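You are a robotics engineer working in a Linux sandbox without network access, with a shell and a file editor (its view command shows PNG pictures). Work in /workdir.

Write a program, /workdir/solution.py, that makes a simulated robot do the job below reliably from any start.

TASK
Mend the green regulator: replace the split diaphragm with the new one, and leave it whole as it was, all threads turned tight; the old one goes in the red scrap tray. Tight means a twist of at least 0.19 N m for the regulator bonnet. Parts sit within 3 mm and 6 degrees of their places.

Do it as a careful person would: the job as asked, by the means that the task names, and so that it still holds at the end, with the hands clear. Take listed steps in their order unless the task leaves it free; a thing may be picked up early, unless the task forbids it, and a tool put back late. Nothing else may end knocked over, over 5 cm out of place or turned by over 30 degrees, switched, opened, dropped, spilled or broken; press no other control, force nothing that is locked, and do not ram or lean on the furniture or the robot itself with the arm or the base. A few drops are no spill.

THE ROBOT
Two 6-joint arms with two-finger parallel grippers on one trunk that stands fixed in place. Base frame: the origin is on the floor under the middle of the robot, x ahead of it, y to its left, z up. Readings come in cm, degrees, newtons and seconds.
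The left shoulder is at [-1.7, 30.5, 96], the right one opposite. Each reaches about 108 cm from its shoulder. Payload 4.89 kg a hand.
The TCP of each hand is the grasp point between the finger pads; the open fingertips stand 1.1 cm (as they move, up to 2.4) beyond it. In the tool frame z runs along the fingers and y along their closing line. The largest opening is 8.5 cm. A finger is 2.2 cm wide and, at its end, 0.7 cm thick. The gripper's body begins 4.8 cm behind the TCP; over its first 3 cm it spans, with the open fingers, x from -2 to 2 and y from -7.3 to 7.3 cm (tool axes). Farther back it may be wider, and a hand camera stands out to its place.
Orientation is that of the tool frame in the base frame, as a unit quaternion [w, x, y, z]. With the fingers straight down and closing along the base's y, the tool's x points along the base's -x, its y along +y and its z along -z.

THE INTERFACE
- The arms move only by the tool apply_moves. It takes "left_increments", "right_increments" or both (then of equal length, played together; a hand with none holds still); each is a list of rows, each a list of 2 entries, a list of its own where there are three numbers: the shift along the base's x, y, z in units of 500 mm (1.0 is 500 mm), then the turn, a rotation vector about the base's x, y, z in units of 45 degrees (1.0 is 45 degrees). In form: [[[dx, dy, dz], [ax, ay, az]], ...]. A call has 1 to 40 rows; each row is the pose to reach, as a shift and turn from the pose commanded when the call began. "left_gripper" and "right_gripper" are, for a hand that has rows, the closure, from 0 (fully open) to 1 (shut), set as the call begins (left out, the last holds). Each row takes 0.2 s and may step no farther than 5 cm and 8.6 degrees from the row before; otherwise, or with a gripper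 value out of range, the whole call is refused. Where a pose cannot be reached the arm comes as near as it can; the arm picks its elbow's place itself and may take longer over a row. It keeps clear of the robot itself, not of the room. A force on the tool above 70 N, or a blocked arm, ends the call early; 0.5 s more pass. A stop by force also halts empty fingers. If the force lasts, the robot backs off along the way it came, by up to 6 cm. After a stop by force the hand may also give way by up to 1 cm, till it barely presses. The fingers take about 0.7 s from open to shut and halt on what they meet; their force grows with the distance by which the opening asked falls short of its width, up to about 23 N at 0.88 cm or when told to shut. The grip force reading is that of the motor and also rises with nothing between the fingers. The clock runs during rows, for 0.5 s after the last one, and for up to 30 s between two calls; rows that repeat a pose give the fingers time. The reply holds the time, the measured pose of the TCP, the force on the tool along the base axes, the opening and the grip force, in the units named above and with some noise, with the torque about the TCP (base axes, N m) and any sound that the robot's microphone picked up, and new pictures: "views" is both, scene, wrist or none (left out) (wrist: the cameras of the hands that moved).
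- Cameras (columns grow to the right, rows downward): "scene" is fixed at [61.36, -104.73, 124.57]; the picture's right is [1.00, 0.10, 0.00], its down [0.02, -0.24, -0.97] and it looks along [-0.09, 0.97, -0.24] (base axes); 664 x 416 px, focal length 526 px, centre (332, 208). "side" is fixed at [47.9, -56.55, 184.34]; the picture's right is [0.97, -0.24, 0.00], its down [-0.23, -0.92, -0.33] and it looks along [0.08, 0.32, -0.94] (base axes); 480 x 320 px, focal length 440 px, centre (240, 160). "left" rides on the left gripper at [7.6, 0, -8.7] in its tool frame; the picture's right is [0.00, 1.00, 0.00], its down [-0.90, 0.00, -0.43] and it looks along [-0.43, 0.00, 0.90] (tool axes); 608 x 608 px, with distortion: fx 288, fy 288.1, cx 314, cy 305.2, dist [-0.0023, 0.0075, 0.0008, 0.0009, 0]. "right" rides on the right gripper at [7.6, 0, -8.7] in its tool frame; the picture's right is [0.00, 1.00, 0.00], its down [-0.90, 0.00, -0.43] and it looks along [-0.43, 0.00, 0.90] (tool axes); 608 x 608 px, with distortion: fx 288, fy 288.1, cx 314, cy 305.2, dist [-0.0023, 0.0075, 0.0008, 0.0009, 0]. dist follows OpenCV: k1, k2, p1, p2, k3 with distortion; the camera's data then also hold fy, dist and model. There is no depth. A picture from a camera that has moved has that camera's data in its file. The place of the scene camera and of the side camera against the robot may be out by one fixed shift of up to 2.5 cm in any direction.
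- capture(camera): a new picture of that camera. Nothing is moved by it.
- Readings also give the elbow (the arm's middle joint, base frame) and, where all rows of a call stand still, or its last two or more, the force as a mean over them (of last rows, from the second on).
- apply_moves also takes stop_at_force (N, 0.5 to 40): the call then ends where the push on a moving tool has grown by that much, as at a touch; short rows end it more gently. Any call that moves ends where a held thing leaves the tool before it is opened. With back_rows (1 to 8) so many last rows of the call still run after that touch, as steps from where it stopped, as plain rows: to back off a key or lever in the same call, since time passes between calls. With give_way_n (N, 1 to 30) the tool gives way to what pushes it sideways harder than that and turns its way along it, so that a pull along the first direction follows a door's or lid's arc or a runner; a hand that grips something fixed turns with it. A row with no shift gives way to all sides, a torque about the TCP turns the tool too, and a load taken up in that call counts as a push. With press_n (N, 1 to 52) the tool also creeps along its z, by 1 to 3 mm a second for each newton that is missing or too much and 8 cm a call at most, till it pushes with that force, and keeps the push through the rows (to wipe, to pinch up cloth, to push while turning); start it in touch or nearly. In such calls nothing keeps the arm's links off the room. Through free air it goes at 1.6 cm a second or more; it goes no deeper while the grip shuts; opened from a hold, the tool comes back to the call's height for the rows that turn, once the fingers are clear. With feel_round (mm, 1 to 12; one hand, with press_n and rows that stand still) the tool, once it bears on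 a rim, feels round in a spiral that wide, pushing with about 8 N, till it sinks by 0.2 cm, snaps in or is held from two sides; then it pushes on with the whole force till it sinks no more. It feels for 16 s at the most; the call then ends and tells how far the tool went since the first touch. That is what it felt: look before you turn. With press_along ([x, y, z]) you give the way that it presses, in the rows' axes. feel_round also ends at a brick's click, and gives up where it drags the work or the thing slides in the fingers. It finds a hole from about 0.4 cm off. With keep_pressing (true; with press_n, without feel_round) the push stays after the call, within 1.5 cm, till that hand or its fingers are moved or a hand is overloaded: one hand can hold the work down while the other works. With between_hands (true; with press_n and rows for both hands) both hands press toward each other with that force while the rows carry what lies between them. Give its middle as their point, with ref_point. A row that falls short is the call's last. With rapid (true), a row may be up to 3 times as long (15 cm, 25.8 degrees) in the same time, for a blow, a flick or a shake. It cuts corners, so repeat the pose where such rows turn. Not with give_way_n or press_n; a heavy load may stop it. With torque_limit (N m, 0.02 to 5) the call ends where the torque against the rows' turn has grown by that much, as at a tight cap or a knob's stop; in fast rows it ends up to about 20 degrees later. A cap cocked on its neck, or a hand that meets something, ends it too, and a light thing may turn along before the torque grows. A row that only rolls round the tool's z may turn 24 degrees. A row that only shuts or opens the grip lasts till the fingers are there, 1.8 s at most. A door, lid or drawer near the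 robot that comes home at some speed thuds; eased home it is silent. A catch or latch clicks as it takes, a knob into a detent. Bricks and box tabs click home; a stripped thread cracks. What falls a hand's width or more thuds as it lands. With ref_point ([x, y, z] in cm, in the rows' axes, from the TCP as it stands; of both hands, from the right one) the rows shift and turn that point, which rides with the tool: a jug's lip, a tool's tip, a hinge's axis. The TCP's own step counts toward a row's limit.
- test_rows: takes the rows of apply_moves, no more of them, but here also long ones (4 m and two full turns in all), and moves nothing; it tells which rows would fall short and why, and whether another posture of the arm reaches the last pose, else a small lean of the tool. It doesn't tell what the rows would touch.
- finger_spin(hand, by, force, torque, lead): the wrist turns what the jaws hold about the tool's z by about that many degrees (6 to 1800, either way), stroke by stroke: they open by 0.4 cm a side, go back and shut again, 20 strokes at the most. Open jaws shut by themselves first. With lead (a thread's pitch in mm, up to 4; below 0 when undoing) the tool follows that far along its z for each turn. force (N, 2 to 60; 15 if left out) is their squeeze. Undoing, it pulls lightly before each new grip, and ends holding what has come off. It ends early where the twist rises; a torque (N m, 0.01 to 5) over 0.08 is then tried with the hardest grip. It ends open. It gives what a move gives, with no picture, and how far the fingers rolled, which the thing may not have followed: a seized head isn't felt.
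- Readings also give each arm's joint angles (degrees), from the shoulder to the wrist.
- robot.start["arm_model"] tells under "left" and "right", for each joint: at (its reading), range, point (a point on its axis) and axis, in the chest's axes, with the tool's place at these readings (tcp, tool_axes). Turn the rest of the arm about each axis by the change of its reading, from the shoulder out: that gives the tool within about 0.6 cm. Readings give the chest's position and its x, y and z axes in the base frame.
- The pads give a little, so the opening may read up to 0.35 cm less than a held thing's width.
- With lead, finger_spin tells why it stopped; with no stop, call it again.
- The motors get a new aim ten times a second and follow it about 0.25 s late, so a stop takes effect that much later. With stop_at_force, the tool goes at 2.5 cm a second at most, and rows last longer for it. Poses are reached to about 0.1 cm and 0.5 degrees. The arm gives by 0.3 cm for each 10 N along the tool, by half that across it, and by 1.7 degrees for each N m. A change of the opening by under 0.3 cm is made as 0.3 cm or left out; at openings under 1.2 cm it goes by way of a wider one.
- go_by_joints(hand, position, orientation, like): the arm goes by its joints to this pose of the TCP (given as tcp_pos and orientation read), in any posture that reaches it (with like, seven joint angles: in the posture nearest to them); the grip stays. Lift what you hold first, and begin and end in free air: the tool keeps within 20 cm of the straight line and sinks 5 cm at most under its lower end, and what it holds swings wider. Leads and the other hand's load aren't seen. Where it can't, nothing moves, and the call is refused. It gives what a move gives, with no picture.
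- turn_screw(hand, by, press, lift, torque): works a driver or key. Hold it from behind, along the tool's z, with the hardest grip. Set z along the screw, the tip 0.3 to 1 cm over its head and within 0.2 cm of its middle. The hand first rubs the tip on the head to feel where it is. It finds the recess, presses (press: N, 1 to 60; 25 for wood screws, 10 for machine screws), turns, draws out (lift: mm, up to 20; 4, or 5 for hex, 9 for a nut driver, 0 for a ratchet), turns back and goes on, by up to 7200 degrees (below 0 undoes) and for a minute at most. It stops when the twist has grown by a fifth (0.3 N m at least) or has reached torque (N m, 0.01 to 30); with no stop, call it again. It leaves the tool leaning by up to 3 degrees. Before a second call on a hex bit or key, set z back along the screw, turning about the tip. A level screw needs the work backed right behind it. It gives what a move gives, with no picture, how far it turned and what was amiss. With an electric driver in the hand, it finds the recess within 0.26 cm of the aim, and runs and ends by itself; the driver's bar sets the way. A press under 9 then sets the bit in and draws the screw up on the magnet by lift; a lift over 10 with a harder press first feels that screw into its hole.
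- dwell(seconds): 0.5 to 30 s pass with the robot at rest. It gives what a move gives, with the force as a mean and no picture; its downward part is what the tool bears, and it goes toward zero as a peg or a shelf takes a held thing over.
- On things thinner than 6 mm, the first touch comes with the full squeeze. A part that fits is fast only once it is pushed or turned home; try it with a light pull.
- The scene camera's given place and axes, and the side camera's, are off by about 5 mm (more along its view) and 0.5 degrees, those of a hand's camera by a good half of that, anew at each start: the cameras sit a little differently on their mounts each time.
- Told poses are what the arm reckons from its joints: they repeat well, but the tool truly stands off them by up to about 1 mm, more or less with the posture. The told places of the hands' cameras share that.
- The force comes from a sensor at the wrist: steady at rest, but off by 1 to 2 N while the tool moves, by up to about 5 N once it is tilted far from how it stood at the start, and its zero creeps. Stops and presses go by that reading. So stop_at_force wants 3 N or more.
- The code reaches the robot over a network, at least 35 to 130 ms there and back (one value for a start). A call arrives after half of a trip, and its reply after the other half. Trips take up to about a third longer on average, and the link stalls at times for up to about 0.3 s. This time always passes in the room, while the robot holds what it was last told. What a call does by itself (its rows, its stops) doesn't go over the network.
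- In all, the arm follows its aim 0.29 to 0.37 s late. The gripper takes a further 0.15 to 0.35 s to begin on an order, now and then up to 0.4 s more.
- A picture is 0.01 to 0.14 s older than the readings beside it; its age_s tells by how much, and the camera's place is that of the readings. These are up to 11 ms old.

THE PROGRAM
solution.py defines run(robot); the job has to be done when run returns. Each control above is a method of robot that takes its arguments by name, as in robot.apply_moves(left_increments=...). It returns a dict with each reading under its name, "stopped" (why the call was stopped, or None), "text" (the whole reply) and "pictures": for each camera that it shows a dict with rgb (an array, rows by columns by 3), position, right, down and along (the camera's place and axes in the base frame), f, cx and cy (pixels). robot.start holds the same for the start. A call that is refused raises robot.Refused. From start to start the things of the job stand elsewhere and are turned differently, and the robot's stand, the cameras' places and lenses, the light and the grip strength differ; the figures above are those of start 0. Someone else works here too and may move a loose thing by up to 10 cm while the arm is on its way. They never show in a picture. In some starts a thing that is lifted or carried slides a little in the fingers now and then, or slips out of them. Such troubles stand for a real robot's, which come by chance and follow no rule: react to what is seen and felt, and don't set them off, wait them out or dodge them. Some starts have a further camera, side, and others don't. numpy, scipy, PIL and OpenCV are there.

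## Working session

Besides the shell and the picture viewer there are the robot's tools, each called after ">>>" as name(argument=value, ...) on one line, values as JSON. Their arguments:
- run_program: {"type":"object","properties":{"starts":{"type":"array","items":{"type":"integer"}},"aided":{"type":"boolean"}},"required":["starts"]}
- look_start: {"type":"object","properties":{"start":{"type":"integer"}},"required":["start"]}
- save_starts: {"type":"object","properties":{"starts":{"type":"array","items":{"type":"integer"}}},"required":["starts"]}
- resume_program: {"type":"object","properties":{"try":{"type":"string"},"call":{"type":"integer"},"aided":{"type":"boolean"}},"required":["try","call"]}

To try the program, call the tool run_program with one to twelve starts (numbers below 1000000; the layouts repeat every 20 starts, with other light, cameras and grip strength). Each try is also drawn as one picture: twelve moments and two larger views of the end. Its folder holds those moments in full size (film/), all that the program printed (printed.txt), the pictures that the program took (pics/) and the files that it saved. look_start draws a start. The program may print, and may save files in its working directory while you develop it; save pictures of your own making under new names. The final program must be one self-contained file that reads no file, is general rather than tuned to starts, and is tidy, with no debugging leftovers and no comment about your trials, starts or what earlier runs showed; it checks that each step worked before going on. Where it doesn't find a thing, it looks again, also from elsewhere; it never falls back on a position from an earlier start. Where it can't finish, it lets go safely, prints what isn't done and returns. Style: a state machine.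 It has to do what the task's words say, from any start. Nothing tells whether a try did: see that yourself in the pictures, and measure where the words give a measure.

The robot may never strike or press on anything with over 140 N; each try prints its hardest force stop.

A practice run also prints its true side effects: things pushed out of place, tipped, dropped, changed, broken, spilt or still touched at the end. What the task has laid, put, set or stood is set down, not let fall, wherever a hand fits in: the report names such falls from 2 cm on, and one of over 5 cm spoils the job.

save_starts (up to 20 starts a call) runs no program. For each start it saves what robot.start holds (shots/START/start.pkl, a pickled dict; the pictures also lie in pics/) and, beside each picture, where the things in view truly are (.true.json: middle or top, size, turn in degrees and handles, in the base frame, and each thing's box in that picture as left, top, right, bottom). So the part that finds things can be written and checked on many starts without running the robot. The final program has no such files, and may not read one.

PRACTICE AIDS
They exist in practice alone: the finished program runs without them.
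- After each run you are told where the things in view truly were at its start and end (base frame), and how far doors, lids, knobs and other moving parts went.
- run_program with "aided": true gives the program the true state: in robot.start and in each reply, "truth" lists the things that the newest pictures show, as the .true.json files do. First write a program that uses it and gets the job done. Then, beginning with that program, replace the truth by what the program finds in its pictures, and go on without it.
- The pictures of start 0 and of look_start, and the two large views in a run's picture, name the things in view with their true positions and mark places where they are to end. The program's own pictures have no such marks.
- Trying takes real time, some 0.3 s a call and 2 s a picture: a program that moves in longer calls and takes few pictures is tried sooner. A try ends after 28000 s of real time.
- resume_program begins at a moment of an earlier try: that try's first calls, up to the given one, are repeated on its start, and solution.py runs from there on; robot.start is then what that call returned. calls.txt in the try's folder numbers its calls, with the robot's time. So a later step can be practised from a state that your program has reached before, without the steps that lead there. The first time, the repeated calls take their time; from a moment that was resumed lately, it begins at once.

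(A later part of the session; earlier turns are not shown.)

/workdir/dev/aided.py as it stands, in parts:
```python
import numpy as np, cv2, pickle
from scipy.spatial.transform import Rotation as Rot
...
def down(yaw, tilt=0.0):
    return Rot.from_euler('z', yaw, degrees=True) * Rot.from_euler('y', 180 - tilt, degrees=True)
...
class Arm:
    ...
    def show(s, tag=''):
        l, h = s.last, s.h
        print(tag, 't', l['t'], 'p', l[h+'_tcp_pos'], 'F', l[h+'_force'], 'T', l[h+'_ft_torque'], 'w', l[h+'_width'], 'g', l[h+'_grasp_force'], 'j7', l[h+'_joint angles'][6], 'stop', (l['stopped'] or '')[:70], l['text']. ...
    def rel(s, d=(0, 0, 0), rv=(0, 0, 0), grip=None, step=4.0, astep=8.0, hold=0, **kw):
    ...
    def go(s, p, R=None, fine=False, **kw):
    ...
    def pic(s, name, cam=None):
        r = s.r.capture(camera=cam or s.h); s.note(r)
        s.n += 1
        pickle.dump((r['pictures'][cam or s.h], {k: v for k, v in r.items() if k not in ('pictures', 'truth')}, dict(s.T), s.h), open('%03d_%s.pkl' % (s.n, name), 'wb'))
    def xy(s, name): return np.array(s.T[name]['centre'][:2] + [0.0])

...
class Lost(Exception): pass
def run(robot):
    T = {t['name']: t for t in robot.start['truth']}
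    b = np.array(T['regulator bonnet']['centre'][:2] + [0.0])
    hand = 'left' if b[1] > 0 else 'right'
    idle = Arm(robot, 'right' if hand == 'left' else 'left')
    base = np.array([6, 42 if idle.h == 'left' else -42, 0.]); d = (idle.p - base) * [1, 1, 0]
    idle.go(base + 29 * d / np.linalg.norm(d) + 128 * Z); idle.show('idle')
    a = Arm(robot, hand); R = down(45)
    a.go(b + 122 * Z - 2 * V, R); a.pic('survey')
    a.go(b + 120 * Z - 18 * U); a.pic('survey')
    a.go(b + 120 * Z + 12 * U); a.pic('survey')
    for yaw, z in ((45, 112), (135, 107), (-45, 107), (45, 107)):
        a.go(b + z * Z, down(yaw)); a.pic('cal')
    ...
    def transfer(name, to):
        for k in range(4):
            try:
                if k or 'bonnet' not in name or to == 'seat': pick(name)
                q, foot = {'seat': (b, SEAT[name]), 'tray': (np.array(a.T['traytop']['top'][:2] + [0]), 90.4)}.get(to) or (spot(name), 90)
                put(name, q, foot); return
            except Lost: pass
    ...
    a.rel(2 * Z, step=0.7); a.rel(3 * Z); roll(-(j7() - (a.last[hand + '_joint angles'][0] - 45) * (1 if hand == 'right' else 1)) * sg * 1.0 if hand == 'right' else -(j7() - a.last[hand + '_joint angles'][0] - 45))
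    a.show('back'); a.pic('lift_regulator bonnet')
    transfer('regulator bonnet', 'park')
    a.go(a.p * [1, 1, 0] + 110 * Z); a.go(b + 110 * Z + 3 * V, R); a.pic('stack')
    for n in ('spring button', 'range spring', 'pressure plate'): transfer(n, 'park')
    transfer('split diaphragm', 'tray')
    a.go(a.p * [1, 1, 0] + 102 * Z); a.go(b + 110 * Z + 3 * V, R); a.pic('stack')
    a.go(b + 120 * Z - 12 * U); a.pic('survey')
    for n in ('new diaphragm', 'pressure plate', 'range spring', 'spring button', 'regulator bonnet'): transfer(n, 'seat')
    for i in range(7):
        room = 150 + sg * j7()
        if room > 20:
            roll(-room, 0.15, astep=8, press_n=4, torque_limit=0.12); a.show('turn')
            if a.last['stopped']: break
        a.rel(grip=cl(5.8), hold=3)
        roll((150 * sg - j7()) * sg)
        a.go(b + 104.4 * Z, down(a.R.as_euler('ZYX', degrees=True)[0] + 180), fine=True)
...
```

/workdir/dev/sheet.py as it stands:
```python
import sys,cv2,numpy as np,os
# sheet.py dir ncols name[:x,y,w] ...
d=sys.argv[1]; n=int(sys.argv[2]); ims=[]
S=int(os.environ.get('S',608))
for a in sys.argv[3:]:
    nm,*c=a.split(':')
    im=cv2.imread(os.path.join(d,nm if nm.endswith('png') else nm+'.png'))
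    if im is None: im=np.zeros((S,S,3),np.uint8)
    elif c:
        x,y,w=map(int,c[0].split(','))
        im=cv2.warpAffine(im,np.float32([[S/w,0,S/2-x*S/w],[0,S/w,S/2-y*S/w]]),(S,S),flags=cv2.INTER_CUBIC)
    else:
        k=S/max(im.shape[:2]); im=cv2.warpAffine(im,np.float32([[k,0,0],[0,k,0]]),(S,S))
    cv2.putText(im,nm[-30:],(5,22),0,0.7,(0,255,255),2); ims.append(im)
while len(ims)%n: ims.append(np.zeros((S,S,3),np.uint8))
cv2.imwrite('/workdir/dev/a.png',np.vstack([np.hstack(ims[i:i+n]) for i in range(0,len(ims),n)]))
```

```bash
cd /workdir/runs; for d in 009_*; do echo == $d; grep -n -E "MOVED|LOST|SOUND|TILTED|tilt [1-9]" $d/printed.txt | cut -c1-170; grep -E "break|^pull" $d/printed.txt | sed 's/ j7.*//' | cut -c1-110 | head -10; done; ls 009_start2/*.pkl | tail -7; cat > /workdir/dev/pk.py <<'E'
import sys,pickle,cv2,glob
for f in sys.argv[1:]:
    p=pickle.load(open(f,'rb'))[0]; cv2.imwrite(f[:-4]+'.png',p['rgb'][:,:,::-1])
E
cd 009_start2; python3 /workdir/dev/pk.py *button*.pkl; L=$(ls *button*.png | tail -6); python3 /workdir/dev/sheet.py . 3 $(for f in $(seq 1 1); do :; done) "$(ls *button*.png | tail -6 | sed -n 1p)" "$(ls *button*.png | tail -6 | sed -n 2p)" "$(ls *button*.png | tail -6 | sed -n 3p)" "$(ls *button*.png | tail -6 | sed -n 4p)" "$(ls *button*.png | tail -6 | sed -n 5p)" "$(ls *button*.png | tail -6 | sed -n 6p)"
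```

```text
== 009_start1
38:      truth range spring [55.0, 38.0, 92.3] tilt 1 yaw -45.0 [90.6, 93.9] tcp [55.02 38.   94.46]
82:      truth spring button [74.1, 31.7, 105.3] tilt 1 yaw -45.0 [104.5, 106.1] tcp [ 74.08  31.71 107.76]
  break t 32.0 p [74.1, 31.65, 104.26] F [2.9, -2.1, 1.0] T [-0.07, 0.13, -0.29] w 3.91 g 33.8
  break t 33.1 p [74.1, 31.65, 104.27] F [3.4, -2.0, 0.8] T [-0.05, 0.2, -0.18] w 3.91 g 33.9
  break t 34.2 p [74.1, 31.65, 104.27] F [3.4, -2.3, 1.1] T [-0.04, 0.21, -0.08] w 3.91 g 33.6
  break t 35.3 p [74.1, 31.65, 104.27] F [2.4, -3.2, 0.8] T [0.1, 0.08, -0.03] w 3.91 g 33.9
  break t 36.4 p [74.1, 31.65, 104.28] F [3.1, -2.6, 0.6] T [-0.01, 0.21, -0.02] w 3.91 g 33.7
pull t 40.7 p [74.12, 31.66, 104.37] F [3.4, -2.7, -5.3] T [-0.07, 0.05, -0.02] w 3.89 g 33.9
pull t 57.6 p [74.12, 31.68, 104.56] F [0.6, -0.2, -8.6] T [0.02, 0.13, 0.03] w 3.96 g 33.2
pull t 71.6 p [74.12, 31.68, 104.65] F [1.0, 0.1, -8.2] T [-0.05, 0.18, 0.05] w 3.96 g 33.8
pull t 85.7 p [74.08, 31.7, 105.08] F [1.1, 0.2, -1.0] T [-0.01, 0.15, 0.02] w 3.89 g 33.1
== 009_start11
64:LOST pressure plate up t 250.0 p [49.36, -19.97, 107.15] F [0.2, -0.3, 0.2] T [0.05, 0.04, -0.02] w 0.0 g 17.0 j7 -34.0 stop stopped in row 4 (right hand): the held th
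70:      truth pressure plate [67.0, -24.9, 102.5] tilt 1 yaw -48.0 [101.8, 103.2] tcp [ 66.95 -24.92 104.49]
84:      truth spring button [66.9, -37.6, 93.3] tilt 1 yaw 0.0 [92.5, 94.1] tcp [ 66.94 -37.6   95.64]
86:      truth spring button [67.1, -24.9, 105.4] tilt 1 yaw -45.0 [104.6, 106.2] tcp [ 67.02 -24.89 107.77]
  break t 34.9 p [67.0, -24.91, 104.3] F [0.3, -0.3, 0.1] T [0.06, 0.03, -0.33] w 3.92 g 21.1
  break t 36.1 p [67.0, -24.91, 104.3] F [0.2, -0.3, 0.1] T [0.06, 0.03, -0.22] w 3.92 g 21.3
  break t 37.2 p [67.0, -24.92, 104.31] F [0.0, -0.5, 0.0] T [0.07, -0.02, -0.11] w 3.92 g 20.2
  break t 38.4 p [67.0, -24.92, 104.31] F [0.1, -0.3, 0.0] T [0.05, 0.03, -0.05] w 3.92 g 20.4
  break t 39.6 p [67.01, -24.92, 104.31] F [0.3, -0.1, 0.2] T [0.02, 0.02, -0.06] w 3.92 g 20.6
pull t 44.1 p [67.05, -24.88, 104.42] F [4.5, 0.1, -6.4] T [0.04, 0.01, -0.04] w 3.87 g 20.1
pull t 59.0 p [67.02, -24.85, 104.56] F [-0.1, -0.3, -6.1] T [0.07, -0.02, -0.02] w 3.97 g 20.9
pull t 76.5 p [67.08, -24.91, 104.6] F [5.2, -0.4, -6.4] T [0.06, -0.05, -0.04] w 3.97 g 21.3
pull t 94.7 p [67.04, -24.87, 105.05] F [0.4, -0.5, -1.5] T [0.07, 0.04, -0.02] w 3.87 g 21.0
== 009_start13
44:      truth pressure plate [52.3, -5.8, 91.3] tilt 1 yaw -46.0 [90.6, 92.1] tcp [52.21 -5.77 93.33]
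63:MOVED near
65:MOVED far
84:      truth spring button [54.4, -17.9, 93.4] tilt 1 yaw -90.0 [92.5, 94.2] tcp [ 54.4  -17.8   95.72]
86:      truth spring button [67.1, -17.8, 105.4] tilt 1 yaw -45.0 [104.6, 106.2] tcp [ 67.07 -17.74 107.74]
  break t 32.9 p [66.98, -17.8, 104.31] F [-1.1, 2.5, -0.4] T [0.04, -0.01, -0.31] w 3.97 g 26.3
  break t 34.0 p [66.99, -17.8, 104.32] F [-1.1, 2.6, -0.1] T [0.03, -0.03, -0.2] w 3.97 g 27.0
  break t 35.1 p [66.99, -17.8, 104.32] F [0.0, -0.1, -0.2] T [0.03, 0.02, -0.1] w 3.97 g 26.7
  break t 36.2 p [67.0, -17.81, 104.33] F [0.5, -0.4, -0.1] T [0.07, 0.08, -0.05] w 3.97 g 26.4
  break t 37.2 p [67.01, -17.81, 104.33] F [0.5, -0.4, -0.5] T [0.07, 0.06, -0.03] w 3.97 g 26.6
pull t 41.6 p [66.96, -17.75, 104.41] F [0.1, 3.1, -5.9] T [0.03, 0.0, -0.04] w 3.97 g 26.6
pull t 58.5 p [66.95, -17.75, 104.63] F [0.0, 3.0, -4.9] T [0.04, -0.04, -0.02] w 3.97 g 26.7
pull t 75.3 p [67.04, -17.77, 104.67] F [0.2, -0.1, -9.2] T [0.04, 0.1, 0.01] w 3.97 g 26.8
pull t 92.0 p [67.06, -17.87, 104.96] F [0.2, -0.5, -1.8] T [0.07, 0.04, 0.01] w 3.97 g 26.7
== 009_start2
65:LOST pressure plate up t 252.7 p [73.31, -28.28, 107.24] F [0.7, -0.3, 0.2] T [0.02, 0.1, -0.01] w 0.0 g 26.6 j7 -119.8 stop stopped in row 3 (right hand): the held th
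79:      truth range spring [67.0, -17.7, 103.7] tilt 1 yaw -45.0 [102.0, 105.4] tcp [ 67.   -17.79 105.82]
84:MOVED near
86:MOVED far
88:      truth spring button [76.4, -33.2, 91.1] tilt 47 yaw -2.0 [89.2, 92.9] tcp [ 76.24 -32.85  93.15]
91:MOVED at
92:      truth spring button [76.3, -33.1, 91.1] tilt 50 yaw 2.0 [89.1, 93.0] tcp [ 76.41 -33.18 110.05]
93:TILTED
106:    if a.T[name]['tilt'] > 10: print('TILTED'); raise RuntimeError('tilted')
  break t 34.1 p [67.05, -17.86, 104.38] F [2.9, -4.0, 2.3] T [0.11, 0.1, -0.32] w 3.98 g 31.6
  break t 35.2 p [67.05, -17.86, 104.39] F [3.0, -4.1, 2.4] T [0.1, 0.11, -0.21] w 3.98 g 31.3
  break t 36.4 p [67.04, -17.86, 104.39] F [2.9, -4.0, 1.6] T [0.07, 0.08, -0.1] w 3.98 g 31.1
  break t 37.5 p [67.05, -17.86, 104.39] F [2.8, -4.5, 2.2] T [0.13, 0.07, -0.03] w 3.98 g 31.2
  break t 38.6 p [67.05, -17.86, 104.4] F [3.0, -4.4, 1.8] T [0.1, 0.11, -0.03] w 3.98 g 31.7
pull t 43.1 p [67.05, -17.85, 104.5] F [3.1, -3.3, -3.5] T [0.06, -0.01, -0.03] w 3.98 g 31.5
pull t 61.1 p [67.17, -17.9, 104.58] F [2.5, -4.0, -4.5] T [0.05, -0.15, -0.03] w 3.98 g 31.9
pull t 78.9 p [67.02, -17.85, 104.71] F [2.7, -2.8, -6.5] T [0.04, -0.12, -0.05] w 3.98 g 31.6
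pull t 96.5 p [67.0, -17.81, 105.01] F [0.6, -0.7, -1.6] T [0.08, 0.09, 0.0] w 3.98 g 31.4
== 009_start4
51:      truth split diaphragm [72.9, -39.9, 92.3] tilt 1 yaw -44.0 [91.1, 93.5] tcp [ 72.93 -39.88  93.96]
66:      truth pressure plate [67.0, -24.8, 102.6] tilt 1 yaw -45.0 [101.8, 103.3] tcp [ 66.96 -24.87 104.57]
80:      truth spring button [54.9, -14.2, 93.3] tilt 1 yaw -45.0 [92.5, 94.1] tcp [ 55.01 -14.18  95.65]
82:      truth spring button [66.9, -25.0, 105.4] tilt 1 yaw -45.0 [104.6, 106.3] tcp [ 67.01 -24.96 107.83]
  break t 37.4 p [66.99, -24.97, 104.4] F [3.3, -1.9, 1.6] T [-0.04, 0.03, -0.33] w 3.88 g 43.4
  break t 38.5 p [66.99, -24.97, 104.41] F [4.0, -2.4, 1.4] T [0.03, 0.16, -0.21] w 3.88 g 43.9
  break t 39.7 p [67.0, -24.98, 104.41] F [3.1, -2.9, 1.9] T [0.11, 0.05, -0.11] w 3.88 g 43.3
  break t 40.9 p [67.0, -24.98, 104.41] F [3.3, -2.9, 1.6] T [0.12, 0.11, -0.05] w 3.88 g 43.5
  break t 42.0 p [67.01, -24.99, 104.42] F [3.7, -2.5, 1.9] T [0.05, 0.16, -0.07] w 3.88 g 43.0
pull t 46.6 p [66.99, -24.94, 104.5] F [4.0, -1.8, -5.7] T [-0.01, -0.07, -0.04] w 3.88 g 43.4
pull t 64.8 p [66.99, -24.93, 104.5] F [0.0, -1.1, -8.9] T [0.21, 0.06, -0.05] w 3.96 g 43.0
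pull t 82.5 p [67.07, -24.96, 104.73] F [-0.1, -0.3, -9.0] T [0.09, 0.01, 0.01] w 3.96 g 43.6
pull t 100.3 p [67.09, -24.83, 105.02] F [-0.2, 0.5, -2.1] T [-0.04, -0.02, -0.03] w 3.88 g 43.0
== 009_start8
66:      truth pressure plate [67.0, -10.8, 102.5] tilt 1 yaw -45.0 [101.7, 103.2] tcp [ 66.95 -10.8  104.46]
80:      truth spring button [67.0, -23.6, 93.3] tilt 1 yaw 0.0 [92.5, 94.1] tcp [ 67.02 -23.58  95.65]
  break t 34.5 p [67.01, -10.81, 104.3] F [-0.7, 0.6, 0.3] T [-0.05, -0.11, -0.21] w 3.97 g 24.7
  break t 35.7 p [67.01, -10.81, 104.31] F [-0.4, 0.6, 0.5] T [0.0, -0.05, -0.37] w 3.89 g 25.3
  break t 37.0 p [67.02, -10.82, 104.32] F [-0.2, 0.4, 0.2] T [-0.03, -0.02, -0.31] w 3.89 g 25.0
  break t 38.2 p [67.02, -10.82, 104.32] F [0.2, 0.3, 0.0] T [-0.03, 0.02, -0.2] w 3.89 g 24.9
  break t 39.5 p [67.03, -10.82, 104.32] F [-0.3, 0.9, 0.7] T [-0.1, -0.03, -0.11] w 3.89 g 24.5
pull t 44.1 p [67.01, -10.77, 104.47] F [-0.4, 0.5, -8.7] T [-0.04, 0.0, -0.04] w 3.89 g 24.7
pull t 62.6 p [66.96, -10.76, 104.59] F [-0.3, -0.4, -5.8] T [0.07, -0.02, -0.03] w 3.97 g 25.0
pull t 81.2 p [67.05, -10.77, 104.69] F [-0.2, 0.3, -5.5] T [0.04, -0.04, 0.04] w 3.92 g 25.2
pull t 99.7 p [66.97, -10.75, 105.03] F [-0.5, 0.8, -1.0] T [-0.1, -0.05, -0.01] w 3.89 g 24.5
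009_start2/063_far_spring button.pkl
009_start2/064_near_spring button.pkl
009_start2/065_far_spring button.pkl
009_start2/066_far_spring button.pkl
009_start2/067_near_spring button.pkl
009_start2/068_at_spring button.pkl
009_start2/069_far_spring button.pkl
```

View /workdir/dev/a.png

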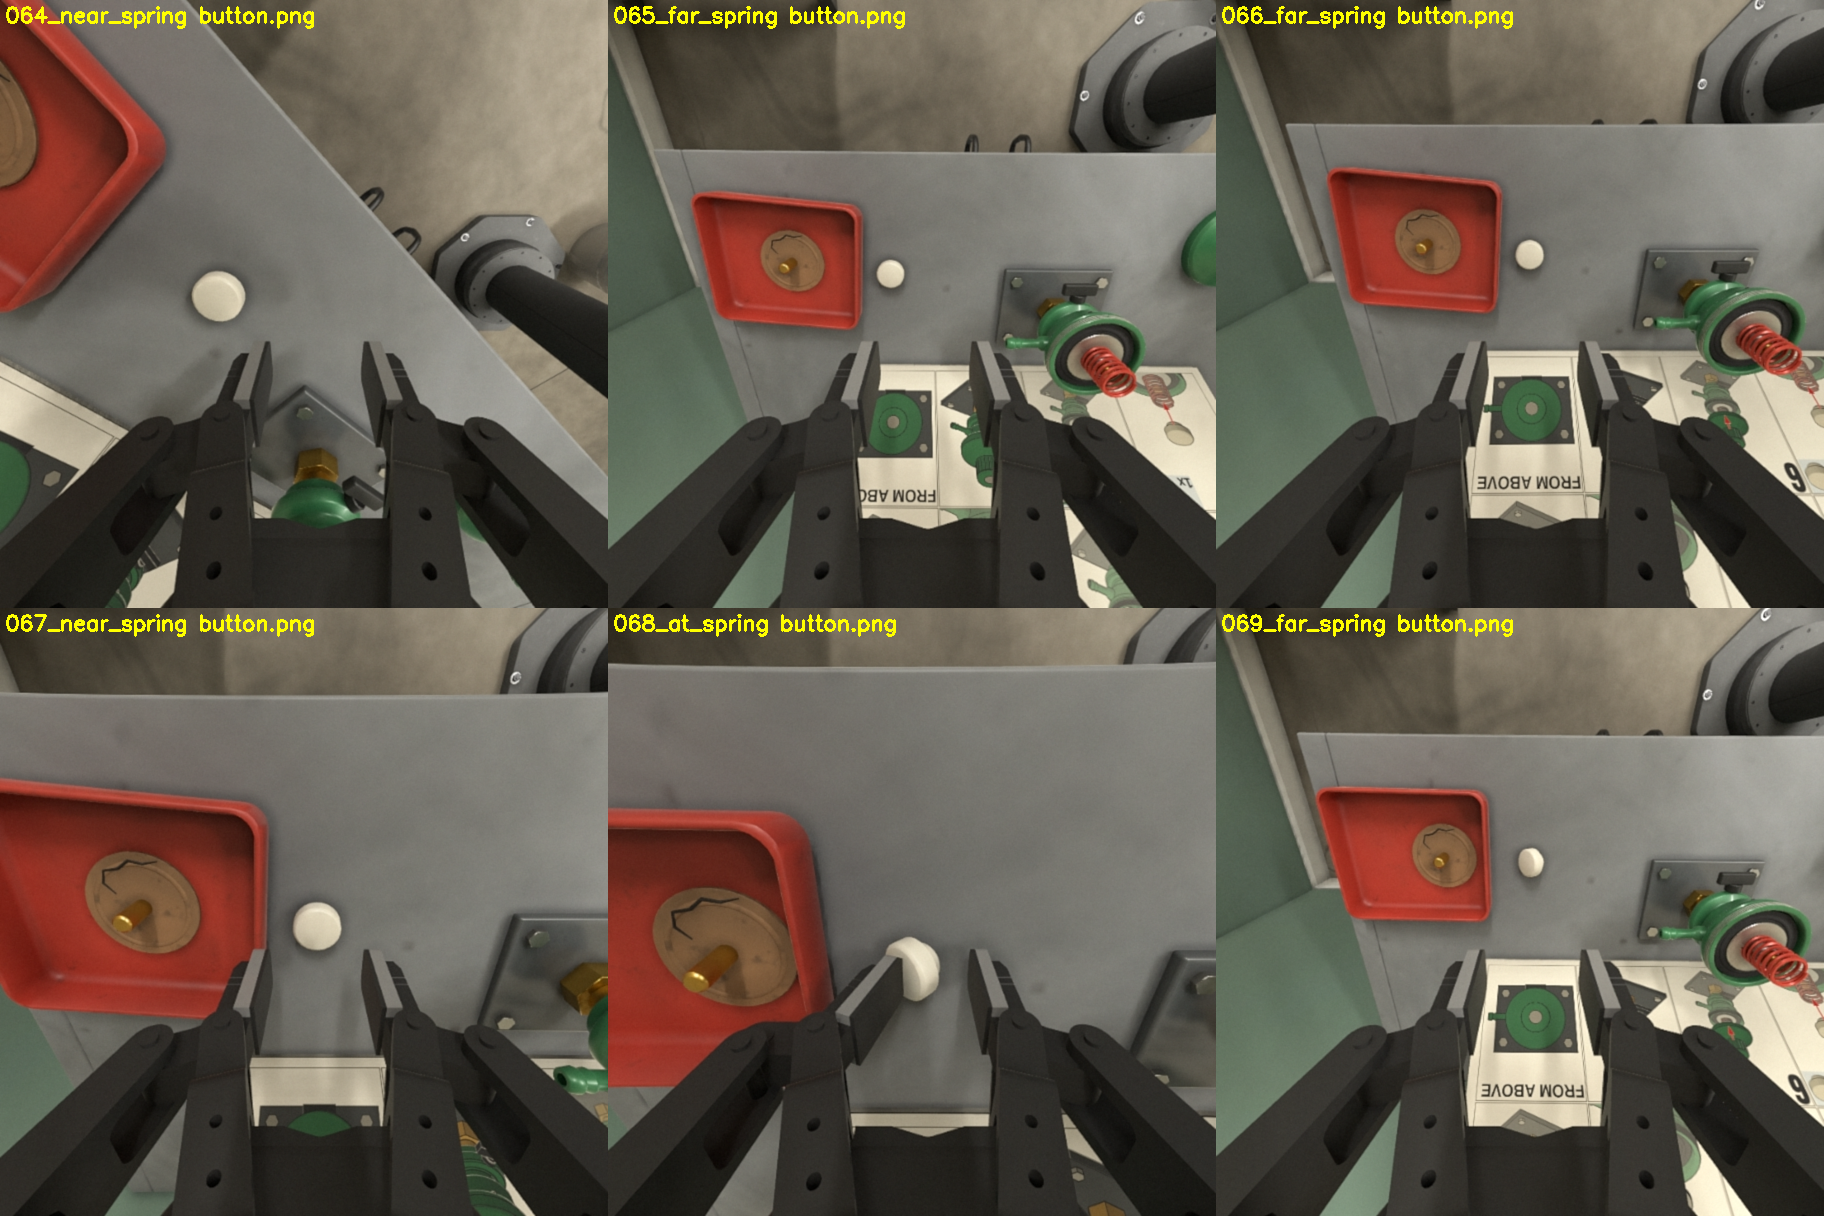

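```bash
cd /workdir/runs; for d in 009_start11 009_start2; do sed -n 61,72p $d/printed.txt | cut -c1-220; echo; done; sed -n 60,68p 009_start13/printed.txt | cut -c1-200; python3 - <<'E'
import pickle,glob
for d in ('009_start11','009_start2'):
    for f in sorted(glob.glob(d+'/*.pkl'))[48:56]:
        p,r,T,h=pickle.load(open(f,'rb')); print(f,r['t'],r[h+'_tcp_pos'],T['pressure plate'])
E
for d in 009_start1 009_start2 009_start4 009_start8 009_start11 009_start13; do grep -E "^set " $d/printed.txt | sed 's/ t .*//' | tr '\n' ' '; echo; done
```

```text
   fine 0.041 0.044 0.124 0.092 ang 0.33
grip pressure plate t 246.8 p [49.46, -19.97, 92.7] F [0.2, 0.0, 0.2] T [0.01, 0.02, 0.0] w 1.68 g 20.5 j7 -34.0 stop  []
      truth pressure plate [49.4, -20.0, 93.2] tilt 0 yaw -45.0 [92.5, 93.9] tcp [ 49.4  -19.97  95.18]
LOST pressure plate up t 250.0 p [49.36, -19.97, 107.15] F [0.2, -0.3, 0.2] T [0.05, 0.04, -0.02] w 0.0 g 17.0 j7 -34.0 stop stopped in row 4 (right hand): the held thing left the tool; the comma []
      truth pressure plate [48.8, -19.5, 90.7] tilt 0 yaw -48.0 [90.0, 91.4] tcp [ 49.36 -19.97 107.15]
   fine 0.017 ang 0.48
grip pressure plate t 258.5 p [48.78, -19.5, 92.7] F [0.0, -0.4, 0.0] T [0.07, -0.01, -0.01] w 1.68 g 21.1 j7 -33.2 stop  []
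      truth pressure plate [48.8, -19.5, 93.2] tilt 0 yaw -48.0 [92.5, 93.9] tcp [ 48.74 -19.51  95.15]
   fine 0.081 0.054 0.052 0.055 ang 0.31
      truth pressure plate [67.0, -24.9, 102.5] tilt 1 yaw -48.0 [101.8, 103.2] tcp [ 66.95 -24.92 104.49]
  in t 269.9 p [66.99, -24.85, 102.17] F [0.2, -0.4, -0.1] T [0.06, 0.03, 0.0] w 1.68 g 20.8 j7 -41.2 stop  []
set pressure plate (0.03) t 272.0 p [67.0, -24.86, 101.73] F [0.0, -0.6, 0.7] T [0.05, -0.02, -0.01] w 1.68 g 20.9 j7 -41.2 stop stopped in row 7 (right hand): the force on the tool changed by as muc []

      truth new diaphragm [67.0, -17.8, 100.0] tilt 0 yaw 158.0 [98.8, 101.2] tcp [ 67.01 -17.82 106.45]
   fine 0.081 0.102 0.041 0.037 ang 0.25
grip pressure plate t 249.8 p [73.32, -28.28, 92.68] F [0.5, -0.7, -0.2] T [0.06, 0.07, 0.01] w 1.68 g 32.2 j7 -119.8 stop  []
      truth pressure plate [73.3, -28.3, 93.2] tilt 0 yaw 29.0 [92.5, 93.9] tcp [ 73.34 -28.27  95.21]
LOST pressure plate up t 252.7 p [73.31, -28.28, 107.24] F [0.7, -0.3, 0.2] T [0.02, 0.1, -0.01] w 0.0 g 26.6 j7 -119.8 stop stopped in row 3 (right hand): the held thing left the tool; the comma []
      truth pressure plate [73.2, -28.5, 90.7] tilt 0 yaw 36.0 [90.0, 91.4] tcp [ 73.31 -28.28 107.24]
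   fine 0.037 0.125 0.117 0.092 ang 0.19
grip pressure plate t 263.9 p [73.24, -28.58, 92.7] F [0.4, -0.5, 0.6] T [0.05, 0.05, 0.01] w 1.68 g 31.7 j7 -120.1 stop  []
      truth pressure plate [73.1, -28.5, 93.2] tilt 0 yaw 36.0 [92.5, 93.9] tcp [ 73.23 -28.59  95.16]
   fine 0.067 0.06 0.036 0.057 ang 0.51
      truth pressure plate [67.0, -17.7, 102.5] tilt 0 yaw -39.0 [101.7, 103.2] tcp [ 66.96 -17.8  104.46]
  in t 276.1 p [67.01, -17.78, 102.24] F [0.1, -0.8, -0.3] T [0.09, 0.01, 0.03] w 1.68 g 32.2 j7 -35.1 stop  []

set new diaphragm (-0.04) t 225.5 p [66.97, -17.76, 101.66] F [0.9, 0.0, 0.3] T [0.0, 0.1, 0.02] w 0.99 g 26.4 j7 -35.2 stop stopped in row 9 (right hand): the force on the tool changed by as muc []
      truth new diaphragm [66.9, -17.9, 100.0] tilt 0 yaw -52.0 [98.8, 101.2] tcp [ 66.93 -17.78 105.71]
      truth pressure plate [56.1, -6.4, 90.7] tilt 0 yaw -46.0 [90.0, 91.4] tcp [52.36 -5.77 96.69]
MOVED near
      truth pressure plate [60.3, -7.0, 90.7] tilt 0 yaw -46.0 [90.0, 91.4] tcp [ 56.15  -6.42 109.96]
MOVED far
   fine 0.064 0.055 0.067 0.03 ang 0.33
grip pressure plate t 247.5 p [60.31, -6.98, 92.71] F [0.2, -0.3, -0.4] T [0.05, 0.03, 0.01] w 1.57 g 26.6 j7 50.7 stop  []
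      truth pressure plate [60.3, -7.0, 93.3] tilt 0 yaw -53.0 [92.5, 94.0] tcp [60.32 -7.   95.24]
set regulator bonnet (-0.04) set spring button (-0.05) set range spring (0.04) set pressure plate (-0.05) set split diaphragm (0.02) set new diaphragm (0.01) set pressure plate (0.02) set range spring (-0.11) set spring button (0.13) set regulator bonnet (0.02) 
set regulator bonnet (0.02) set spring button (-0.19) set range spring (-0.00) set pressure plate (-0.04) set split diaphragm (-0.02) set new diaphragm (0.74) set pressure plate (0.04) set range spring (-0.04) 
set regulator bonnet (0.02) set spring button (-0.01) set range spring (0.05) set pressure plate (-0.03) set split diaphragm (-0.05) set new diaphragm (0.10) set pressure plate (0.02) set range spring (0.01) set spring button (0.08) set regulator bonnet (0.02) 
set regulator bonnet (-0.01) set spring button (-0.12) set range spring (-0.05) set pressure plate (0.00) set split diaphragm (0.03) set new diaphragm (0.02) set pressure plate (0.01) set range spring (0.01) set spring button (0.02) set regulator bonnet (0.06) 
set regulator bonnet (0.61) set spring button (-0.06) set range spring (-0.02) set pressure plate (-0.05) set split diaphragm (0.02) set new diaphragm (-0.04) set pressure plate (0.03) set range spring (0.05) set spring button (0.07) set regulator bonnet (0.08) 
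set regulator bonnet (-0.04) set spring button (0.01) set range spring (-0.02) set pressure plate (0.01) set split diaphragm (0.01) set new diaphragm (-0.04) set pressure plate (0.00) set range spring (0.04) set spring button (0.03) set regulator bonnet (0.01) Traceback (most recent call last):
  File "<stdin>", line 4, in <module>
KeyError: 't'
```

```bash
cd /workdir/runs; sed -n 54,61p 009_start2/printed.txt | cut -c1-220; echo;  grep -n -B4 -A3 "set regulator bonnet (0.61" 009_start11/printed.txt | cut -c1-220; grep -h -B3 -A2 "set spring button (-0.19" 009_start2/printed.txt | cut -c1-200; python3 - <<'E'
import pickle,glob
f=sorted(glob.glob('009_start2/*.pkl'))[48]
p,r,T,h=pickle.load(open(f,'rb')); print(r, p.keys())
E
cd 009_start2; python3 /workdir/dev/pk.py *new*.pkl *lost*.pkl; ls *new*.png; cd ../009_start11;  python3 /workdir/dev/pk.py *bonnet*.pkl; ls *bonnet*png; cd ..; S=500 python3 /workdir/dev/sheet.py . 3 "$(ls 009_start2/*lift_new*.png)":314,330,260 "$(ls 009_start2/*over_new*.png)":314,330,260 "$(ls 009_start2/*after_new*.png)":314,330,260 "$(ls 009_start11/*lift_reg*.png | head -1)":314,330,260 "$(ls 009_start11/*over_reg*.png| head -1)":314,330,260 "$(ls 009_start11/*after_reg*.png| head -1)":314,330,260
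```

```text
   fine 0.057 0.077 0.107 0.042 ang 0.51
grip new diaphragm t 223.4 p [45.5, -1.93, 92.93] F [0.3, -0.4, 0.4] T [0.04, 0.05, 0.01] w 1.01 g 31.8 j7 -13.1 stop  []
      truth new diaphragm [45.5, -1.9, 93.7] tilt 0 yaw 158.0 [92.5, 94.9] tcp [45.53 -1.93 95.42]
   fine 0.102 0.032 ang 0.12
      truth new diaphragm [67.0, -17.7, 102.8] tilt 0 yaw 159.0 [101.5, 104.0] tcp [ 67.   -17.77 104.51]
  in t 233.1 p [67.02, -17.8, 102.46] F [0.3, -1.2, 1.0] T [0.05, 0.05, 0.01] w 1.01 g 32.0 j7 -35.2 stop stopped in row 8 (right hand): the force on the tool changed by as muc []
set new diaphragm (0.74) t 234.4 p [67.01, -17.81, 102.44] F [0.0, -1.2, 0.7] T [0.07, 0.01, 0.01] w 1.01 g 32.2 j7 -35.3 stop stopped in row 3 (right hand): the force on the tool changed by as muc []
      truth new diaphragm [67.0, -17.8, 100.0] tilt 0 yaw 158.0 [98.8, 101.2] tcp [ 67.01 -17.82 106.45]

23-pull t 94.7 p [67.04, -24.87, 105.05] F [0.4, -0.5, -1.5] T [0.07, 0.04, -0.02] w 3.87 g 21.0 j7 -149.5 stop  []
24-back t 98.9 p [67.07, -24.87, 110.09] F [0.2, 0.0, -1.5] T [-0.01, 0.02, -0.01] w 3.87 g 20.4 j7 -42.0 stop  []
25-      truth regulator bonnet [67.0, -24.9, 106.7] tilt 0 yaw -30.0 [104.1, 109.3] tcp [ 67.07 -24.87 110.09]
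26-      truth regulator bonnet [40.2, -8.0, 92.6] tilt 0 yaw -30.0 [90.0, 95.2] tcp [40.22 -7.92 96.02]
27:set regulator bonnet (0.61) t 105.3 p [40.21, -7.94, 96.01] F [0.1, -0.2, 0.2] T [0.07, -0.03, 0.0] w 3.87 g 21.0 j7 -16.3 stop stopped in row 3 (right hand): the force on the tool changed by as muc []
28-   fine 0.073 0.054 0.068 0.046 ang 0.34
29-grip spring button t 123.5 p [67.0, -24.88, 104.95] F [0.6, -0.4, -0.2] T [0.05, 0.08, -0.01] w 2.69 g 20.8 j7 -41.7 stop  []
30-      truth spring button [67.0, -24.9, 105.1] tilt 0 yaw -45.0 [104.3, 105.9] tcp [ 66.99 -24.86 107.42]
grip spring button t 124.3 p [66.98, -17.76, 104.86] F [0.0, -0.5, -0.3] T [0.08, 0.01, 0.01] w 2.69 g 31.9 j7 -35.3 stop  []
      truth spring button [67.0, -17.8, 105.2] tilt 0 yaw -45.0 [104.4, 106.0] tcp [ 67.07 -17.79 107.37]
      truth spring button [67.0, -30.5, 91.6] tilt 0 yaw -11.0 [90.8, 92.4] tcp [ 67.   -30.52  93.76]
set spring button (-0.19) t 133.3 p [67.03, -30.52, 92.96] F [0.3, -0.9, 1.2] T [0.11, 0.05, 0.01] w 2.61 g 31.8 j7 -92.0 stop stopped in row 10 (right hand): the force on the tool changed by as mu []
      truth spring button [67.0, -30.5, 90.8] tilt 0 yaw -11.0 [90.0, 91.6] tcp [ 67.01 -30.51  96.98]
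   fine 0.058 0.071 0.104 0.05 ang 0.35
{'stopped': None, 'text': 'taken', 'taken': ''} dict_keys(['position', 'right', 'down', 'along', 'f', 'cx', 'cy', 'fy', 'dist', 'model', 'age_s', 'rgb'])
039_far_new diaphragm.png
040_near_new diaphragm.png
041_at_new diaphragm.png
042_lift_new diaphragm.png
043_over_new diaphragm.png
044_after_new diaphragm.png
008_at_regulator bonnet.png
009_lift_regulator bonnet.png
010_over_regulator bonnet.png
011_after_regulator bonnet.png
069_far_regulator bonnet.png
070_near_regulator bonnet.png
071_at_regulator bonnet.png
072_lift_regulator bonnet.png
073_over_regulator bonnet.png
```

View /workdir/dev/a.png

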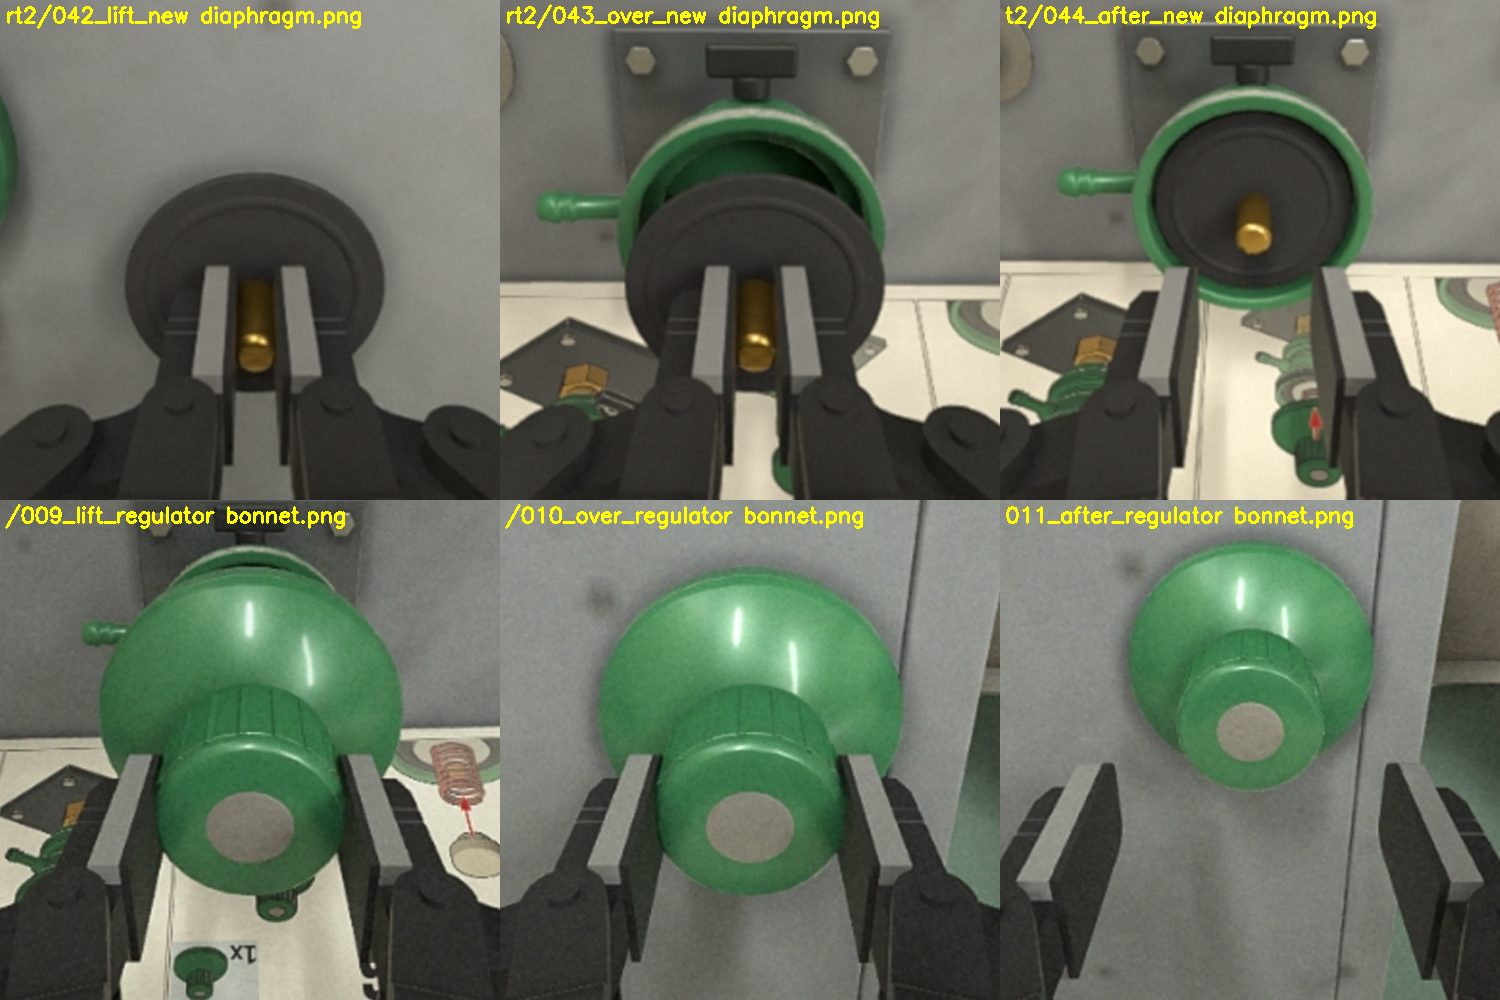

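```bash
cd /workdir; python3 - <<'E'
s=open('dev/aided.py').read()
s=s.replace("import numpy as np, cv2, pickle","import numpy as np, cv2, pickle, builtins\n_log=open('log.txt','w')\ndef print(*a): builtins.print(*a,file=_log,flush=True)")
open('dev/aided.py','w').write(s)
head=s[:s.index("    for n in ('new diaphragm', 'pressure plate', 'range spring', 'spring button', 'regulator bonnet'): transfer(n, 'seat')")]
head=head.replace("    idle = Arm(robot,", """    l = Arm(robot, 'left'); r = Arm(robot, 'right')
    l.go(np.array([36, 16, 126.]), Rot.from_euler('x', -65, degrees=True) * down(-90)); l.show()
    for yaw, g in ((0, 0), (90, 0), (90, 0.5), (90, 1)):
        r.go(np.array([38, -12, 120.]), down(yaw), grip=g, hold=4); l.pic('hand'); r.show('hand')
    l.go(np.array([36, 10, 126.]), down(0))
    r.go(b + 122 * Z, down(45), grip=0); r.go(b + 110 * Z)
    p0 = r.p; c = np.zeros(3)
    for d in [V * .03] * 8 + [-V * .03] * 8 + [U * .03] * 8 + [-U * .03] * 8 + [0 * U] * 3 + [Z, -Z] * 4 + [V * .1, -V * .1] * 3 + [2 * V, -2 * V] * 3:
        r.rel(d); c = c + d; e = r.p - p0 - c
        print('bl', np.round([c @ U, c @ V, c[2]], 2), np.round([e @ U, e @ V, e[2]], 3), np.round(np.degrees((r.R * down(45).inv()).as_rotvec()), 2))
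    for k in range(3):
        r.rel(-Z, step=0.1, hold=k * 4); c = c - Z; e = r.p - p0 - c; print('slow', np.round([e @ U, e @ V, e[2]], 3))
    r.go(b + 122 * Z)
    robot.start = r.last; robot.start['truth'] = list(T.values())
    idle = Arm(robot,""")
head+='''
    a.go(b + 112 * Z); a.go(b + 104 * Z - 3 * V, down(45, 50), grip=0); a.pic('side_body')
    a.go(b + 112 * Z - 3 * V); a.go(b + 112 * Z - 3 * V, R)
    for n in ('new diaphragm', 'pressure plate', 'range spring', 'spring button', 'regulator bonnet'):
        q = a.xy(n)
        a.go(q + 114 * Z - 5 * V, R); a.go(q + 114 * Z - 5 * V, down(45, 55))
        a.go(q + (97.5 if 'bonnet' in n else 95) * Z - 6 * V, stop_at_force=8, step=1); a.show('side'); a.pic('side_' + n)
        a.go(q + 114 * Z - 6 * V)
'''
open('solution.py','w').write(head)
E
```

```text
(no output)
```

>>> run_program(starts=[12], aided=true)

```text
start 12: the program ran to its end; ended at 365 s after 260 calls; force stops 0; side effects: none; picture: runs/010_start12/film.png
truly, at the start (base frame, cm): new diaphragm middle [46.5, -8.7, 91.2], turned -74.0 degrees; regulator bonnet middle [67.0, -17.8, 101.5], turned -45.0 degrees; red scrap tray top [82.4, -34.9, 90.4], turned -42.0 degrees
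truly, at the end (base frame, cm): new diaphragm middle [46.5, -8.7, 91.2], turned -74.0 degrees; pressure plate middle [55.7, -10.7, 90.7], turned -126.0 degrees; range spring middle [67.1, -30.6, 91.6], turned 0.0 degrees; spring button middle [54.2, -17.8, 90.8], turned -90.0 degrees; regulator bonnet middle [42.3, 1.4, 92.6], turned -40.0 degrees; split diaphragm middle [82.4, -34.9, 91.6], turned -44.0 degrees; red scrap tray top [82.4, -34.9, 90.4], turned -42.0 degrees
```

```bash
cd /workdir/runs/010_start12; grep -E "^bl|^slow" log.txt | tr -s ' ' | awk 'NR<=17 || NR>32'; grep -E "^side|^hand|LOST|MOVED" log.txt | cut -c1-150; python3 /workdir/dev/pk.py *hand.pkl *side_*.pkl; ls *hand.png *side*.png
```

```text
bl [0. 0.03 0. ] [-0. -0.03 0.01] [-0.11 -0.04 -0.08]
bl [0. 0.06 0. ] [0.021 0.004 0.01 ] [-0.11 -0.04 -0.08]
bl [-0. 0.09 0. ] [-0.049 0.03 0.01 ] [-0.11 -0.04 -0.08]
bl [0. 0.12 0. ] [-0.028 -0.007 0.02 ] [-0.11 -0.04 -0.08]
bl [0. 0.15 0. ] [0.014 0.034 0.01 ] [-0.11 -0.04 -0.08]
bl [-0. 0.18 0. ] [0.014 0.004 0.02 ] [-0.11 -0.04 -0.08]
bl [0. 0.21 0. ] [ 0.014 -0.026 0.02 ] [-0.11 -0.04 -0.08]
bl [-0. 0.24 0. ] [ 0.014 -0.056 0.02 ] [-0.11 -0.04 -0.08]
bl [0. 0.21 0. ] [ 0.014 -0.026 0.02 ] [-0.11 -0.04 -0.08]
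bl [-0. 0.18 0. ] [0.014 0.004 0.02 ] [-0.11 -0.04 -0.08]
bl [0. 0.15 0. ] [0.014 0.034 0.02 ] [-0.11 -0.04 -0.08]
bl [-0. 0.12 0. ] [0.014 0.064 0.01 ] [-0.11 -0.04 -0.08]
bl [0. 0.09 0. ] [-0.042 -0.005 0.01 ] [-0.11 -0.04 -0.08]
bl [0. 0.06 0. ] [-0.042 0.025 0. ] [-0.11 -0.04 -0.08]
bl [-0. 0.03 0. ] [-0.042 0.055 0. ] [-0.11 -0.04 -0.08]
bl [0. 0. 0.] [-0.042 0.085 0.01 ] [-0.11 -0.04 -0.08]
bl [0.03 0. 0. ] [-0.072 0.085 0.01 ] [-0.11 -0.04 -0.08]
bl [0. 0. 0.] [0.021 0.064 0. ] [-0.11 -0.04 -0.08]
bl [0. 0. 0.] [0.021 0.064 0. ] [-0.11 -0.04 -0.08]
bl [0. 0. 0.] [0.021 0.064 0. ] [-0.11 -0.04 -0.08]
bl [0. 0. 1.] [0.007 0.007 0.02 ] [-0.11 -0.04 -0.08]
bl [0. 0. 0.] [ 0.014 0. -0.04 ] [-0.11 -0.04 -0.08]
bl [0. 0. 1.] [-0.021 -0.007 -0.04 ] [-0.11 -0.04 -0.08]
bl [0. 0. 0.] [-0.021 -0.035 0.03 ] [-0.11 -0.04 -0.08]
bl [0. 0. 1.] [-0.014 -0.014 -0.02 ] [-0.11 -0.04 -0.08]
bl [0. 0. 0.] [-0.014 0.028 -0.02 ] [-0.11 -0.04 -0.08]
bl [0. 0. 1.] [-0.007 -0.021 0.01 ] [-0.11 -0.04 -0.08]
bl [0. 0. 0.] [-0.014 -0.014 -0.02 ] [-0.11 -0.04 -0.08]
bl [0. 0.1 0. ] [-0.064 0.02 -0.06 ] [-0.11 -0.04 -0.08]
bl [0. 0. 0.] [-0. -0.014 -0.03 ] [-0.11 -0.04 -0.08]
bl [0. 0.1 0. ] [-0.057 0.027 -0.03 ] [-0.11 -0.04 -0.08]
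bl [0. 0. 0.] [-0.035 -0.007 -0.02 ] [-0.11 -0.04 -0.08]
bl [0. 0.1 0. ] [-0.078 0.02 -0.03 ] [-0.11 -0.04 -0.08]
bl [0. 0. 0.] [-0.021 0.007 -0.02 ] [-0.11 -0.04 -0.08]
bl [-0. 2. 0.] [-0.071 0.036 -0.05 ] [-0.11 -0.04 -0.23]
bl [0. 0. 0.] [-0.007 -0.007 -0.03 ] [ 0.04 -0.11 -0.08]
bl [-0. 2. 0.] [-0.057 -0.048 -0.04 ] [-0.11 -0.04 -0.23]
bl [0. 0. 0.] [-0.042 0.028 0.03 ] [ 0.04 -0.11 -0.08]
bl [-0. 2. 0.] [-0.071 0.036 -0.03 ] [-0.11 -0.04 -0.18]
bl [0. 0. 0.] [-0.042 0.028 0.01 ] [-0.06 -0.15 -0.08]
slow [-0.035 0.021 0.02 ]
slow [ 0.014 0.042 -0.01 ]
slow [0.014 0.042 0. ]
hand t 6.6 p [37.98, -12.02, 119.99] F [0.2, 0.3, 0.5] T [-0.06, 0.03, 0.01] w 8.53 g 0.1 j7 25.4 stop  []
hand t 10.6 p [38.02, -11.99, 120.0] F [-0.3, -0.6, 0.1] T [0.1, -0.04, 0.0] w 8.53 g 0.0 j7 -64.6 stop  []
hand t 12.4 p [38.02, -11.99, 120.0] F [-0.2, -0.3, 0.1] T [0.03, -0.03, 0.01] w 4.32 g 0.0 j7 -65.1 stop  []
hand t 14.2 p [38.02, -11.99, 120.0] F [0.0, -0.3, 0.1] T [0.05, -0.01, 0.03] w 0.0 g 29.7 j7 -64.6 stop  []
side t 306.1 p [42.25, -12.86, 95.02] F [-0.9, -2.2, -2.1] T [0.28, -0.22, 0.19] w 8.48 g 0.1 j7 -26.4 stop  []
side t 320.5 p [51.41, -14.85, 95.01] F [-1.0, -2.1, -2.1] T [0.28, -0.22, 0.17] w 8.48 g 0.0 j7 -30.2 stop  []
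side t 334.9 p [62.91, -34.74, 95.05] F [-1.0, -1.8, -2.0] T [0.24, -0.19, 0.14] w 8.48 g 0.0 j7 -60.1 stop  []
side t 349.3 p [49.97, -21.97, 95.02] F [-1.1, -1.9, -2.4] T [0.27, -0.25, 0.14] w 8.48 g 0.0 j7 -44.7 stop  []
side t 363.0 p [38.08, -2.84, 97.5] F [-0.4, -1.4, -2.0] T [0.23, -0.16, 0.14] w 8.48 g 0.0 j7 -9.5 stop  []
001_hand.png
002_hand.png
003_hand.png
004_hand.png
039_side_body.png
040_side_new diaphragm.png
041_side_pressure plate.png
042_side_range spring.png
043_side_spring button.png
044_side_regulator bonnet.png
```

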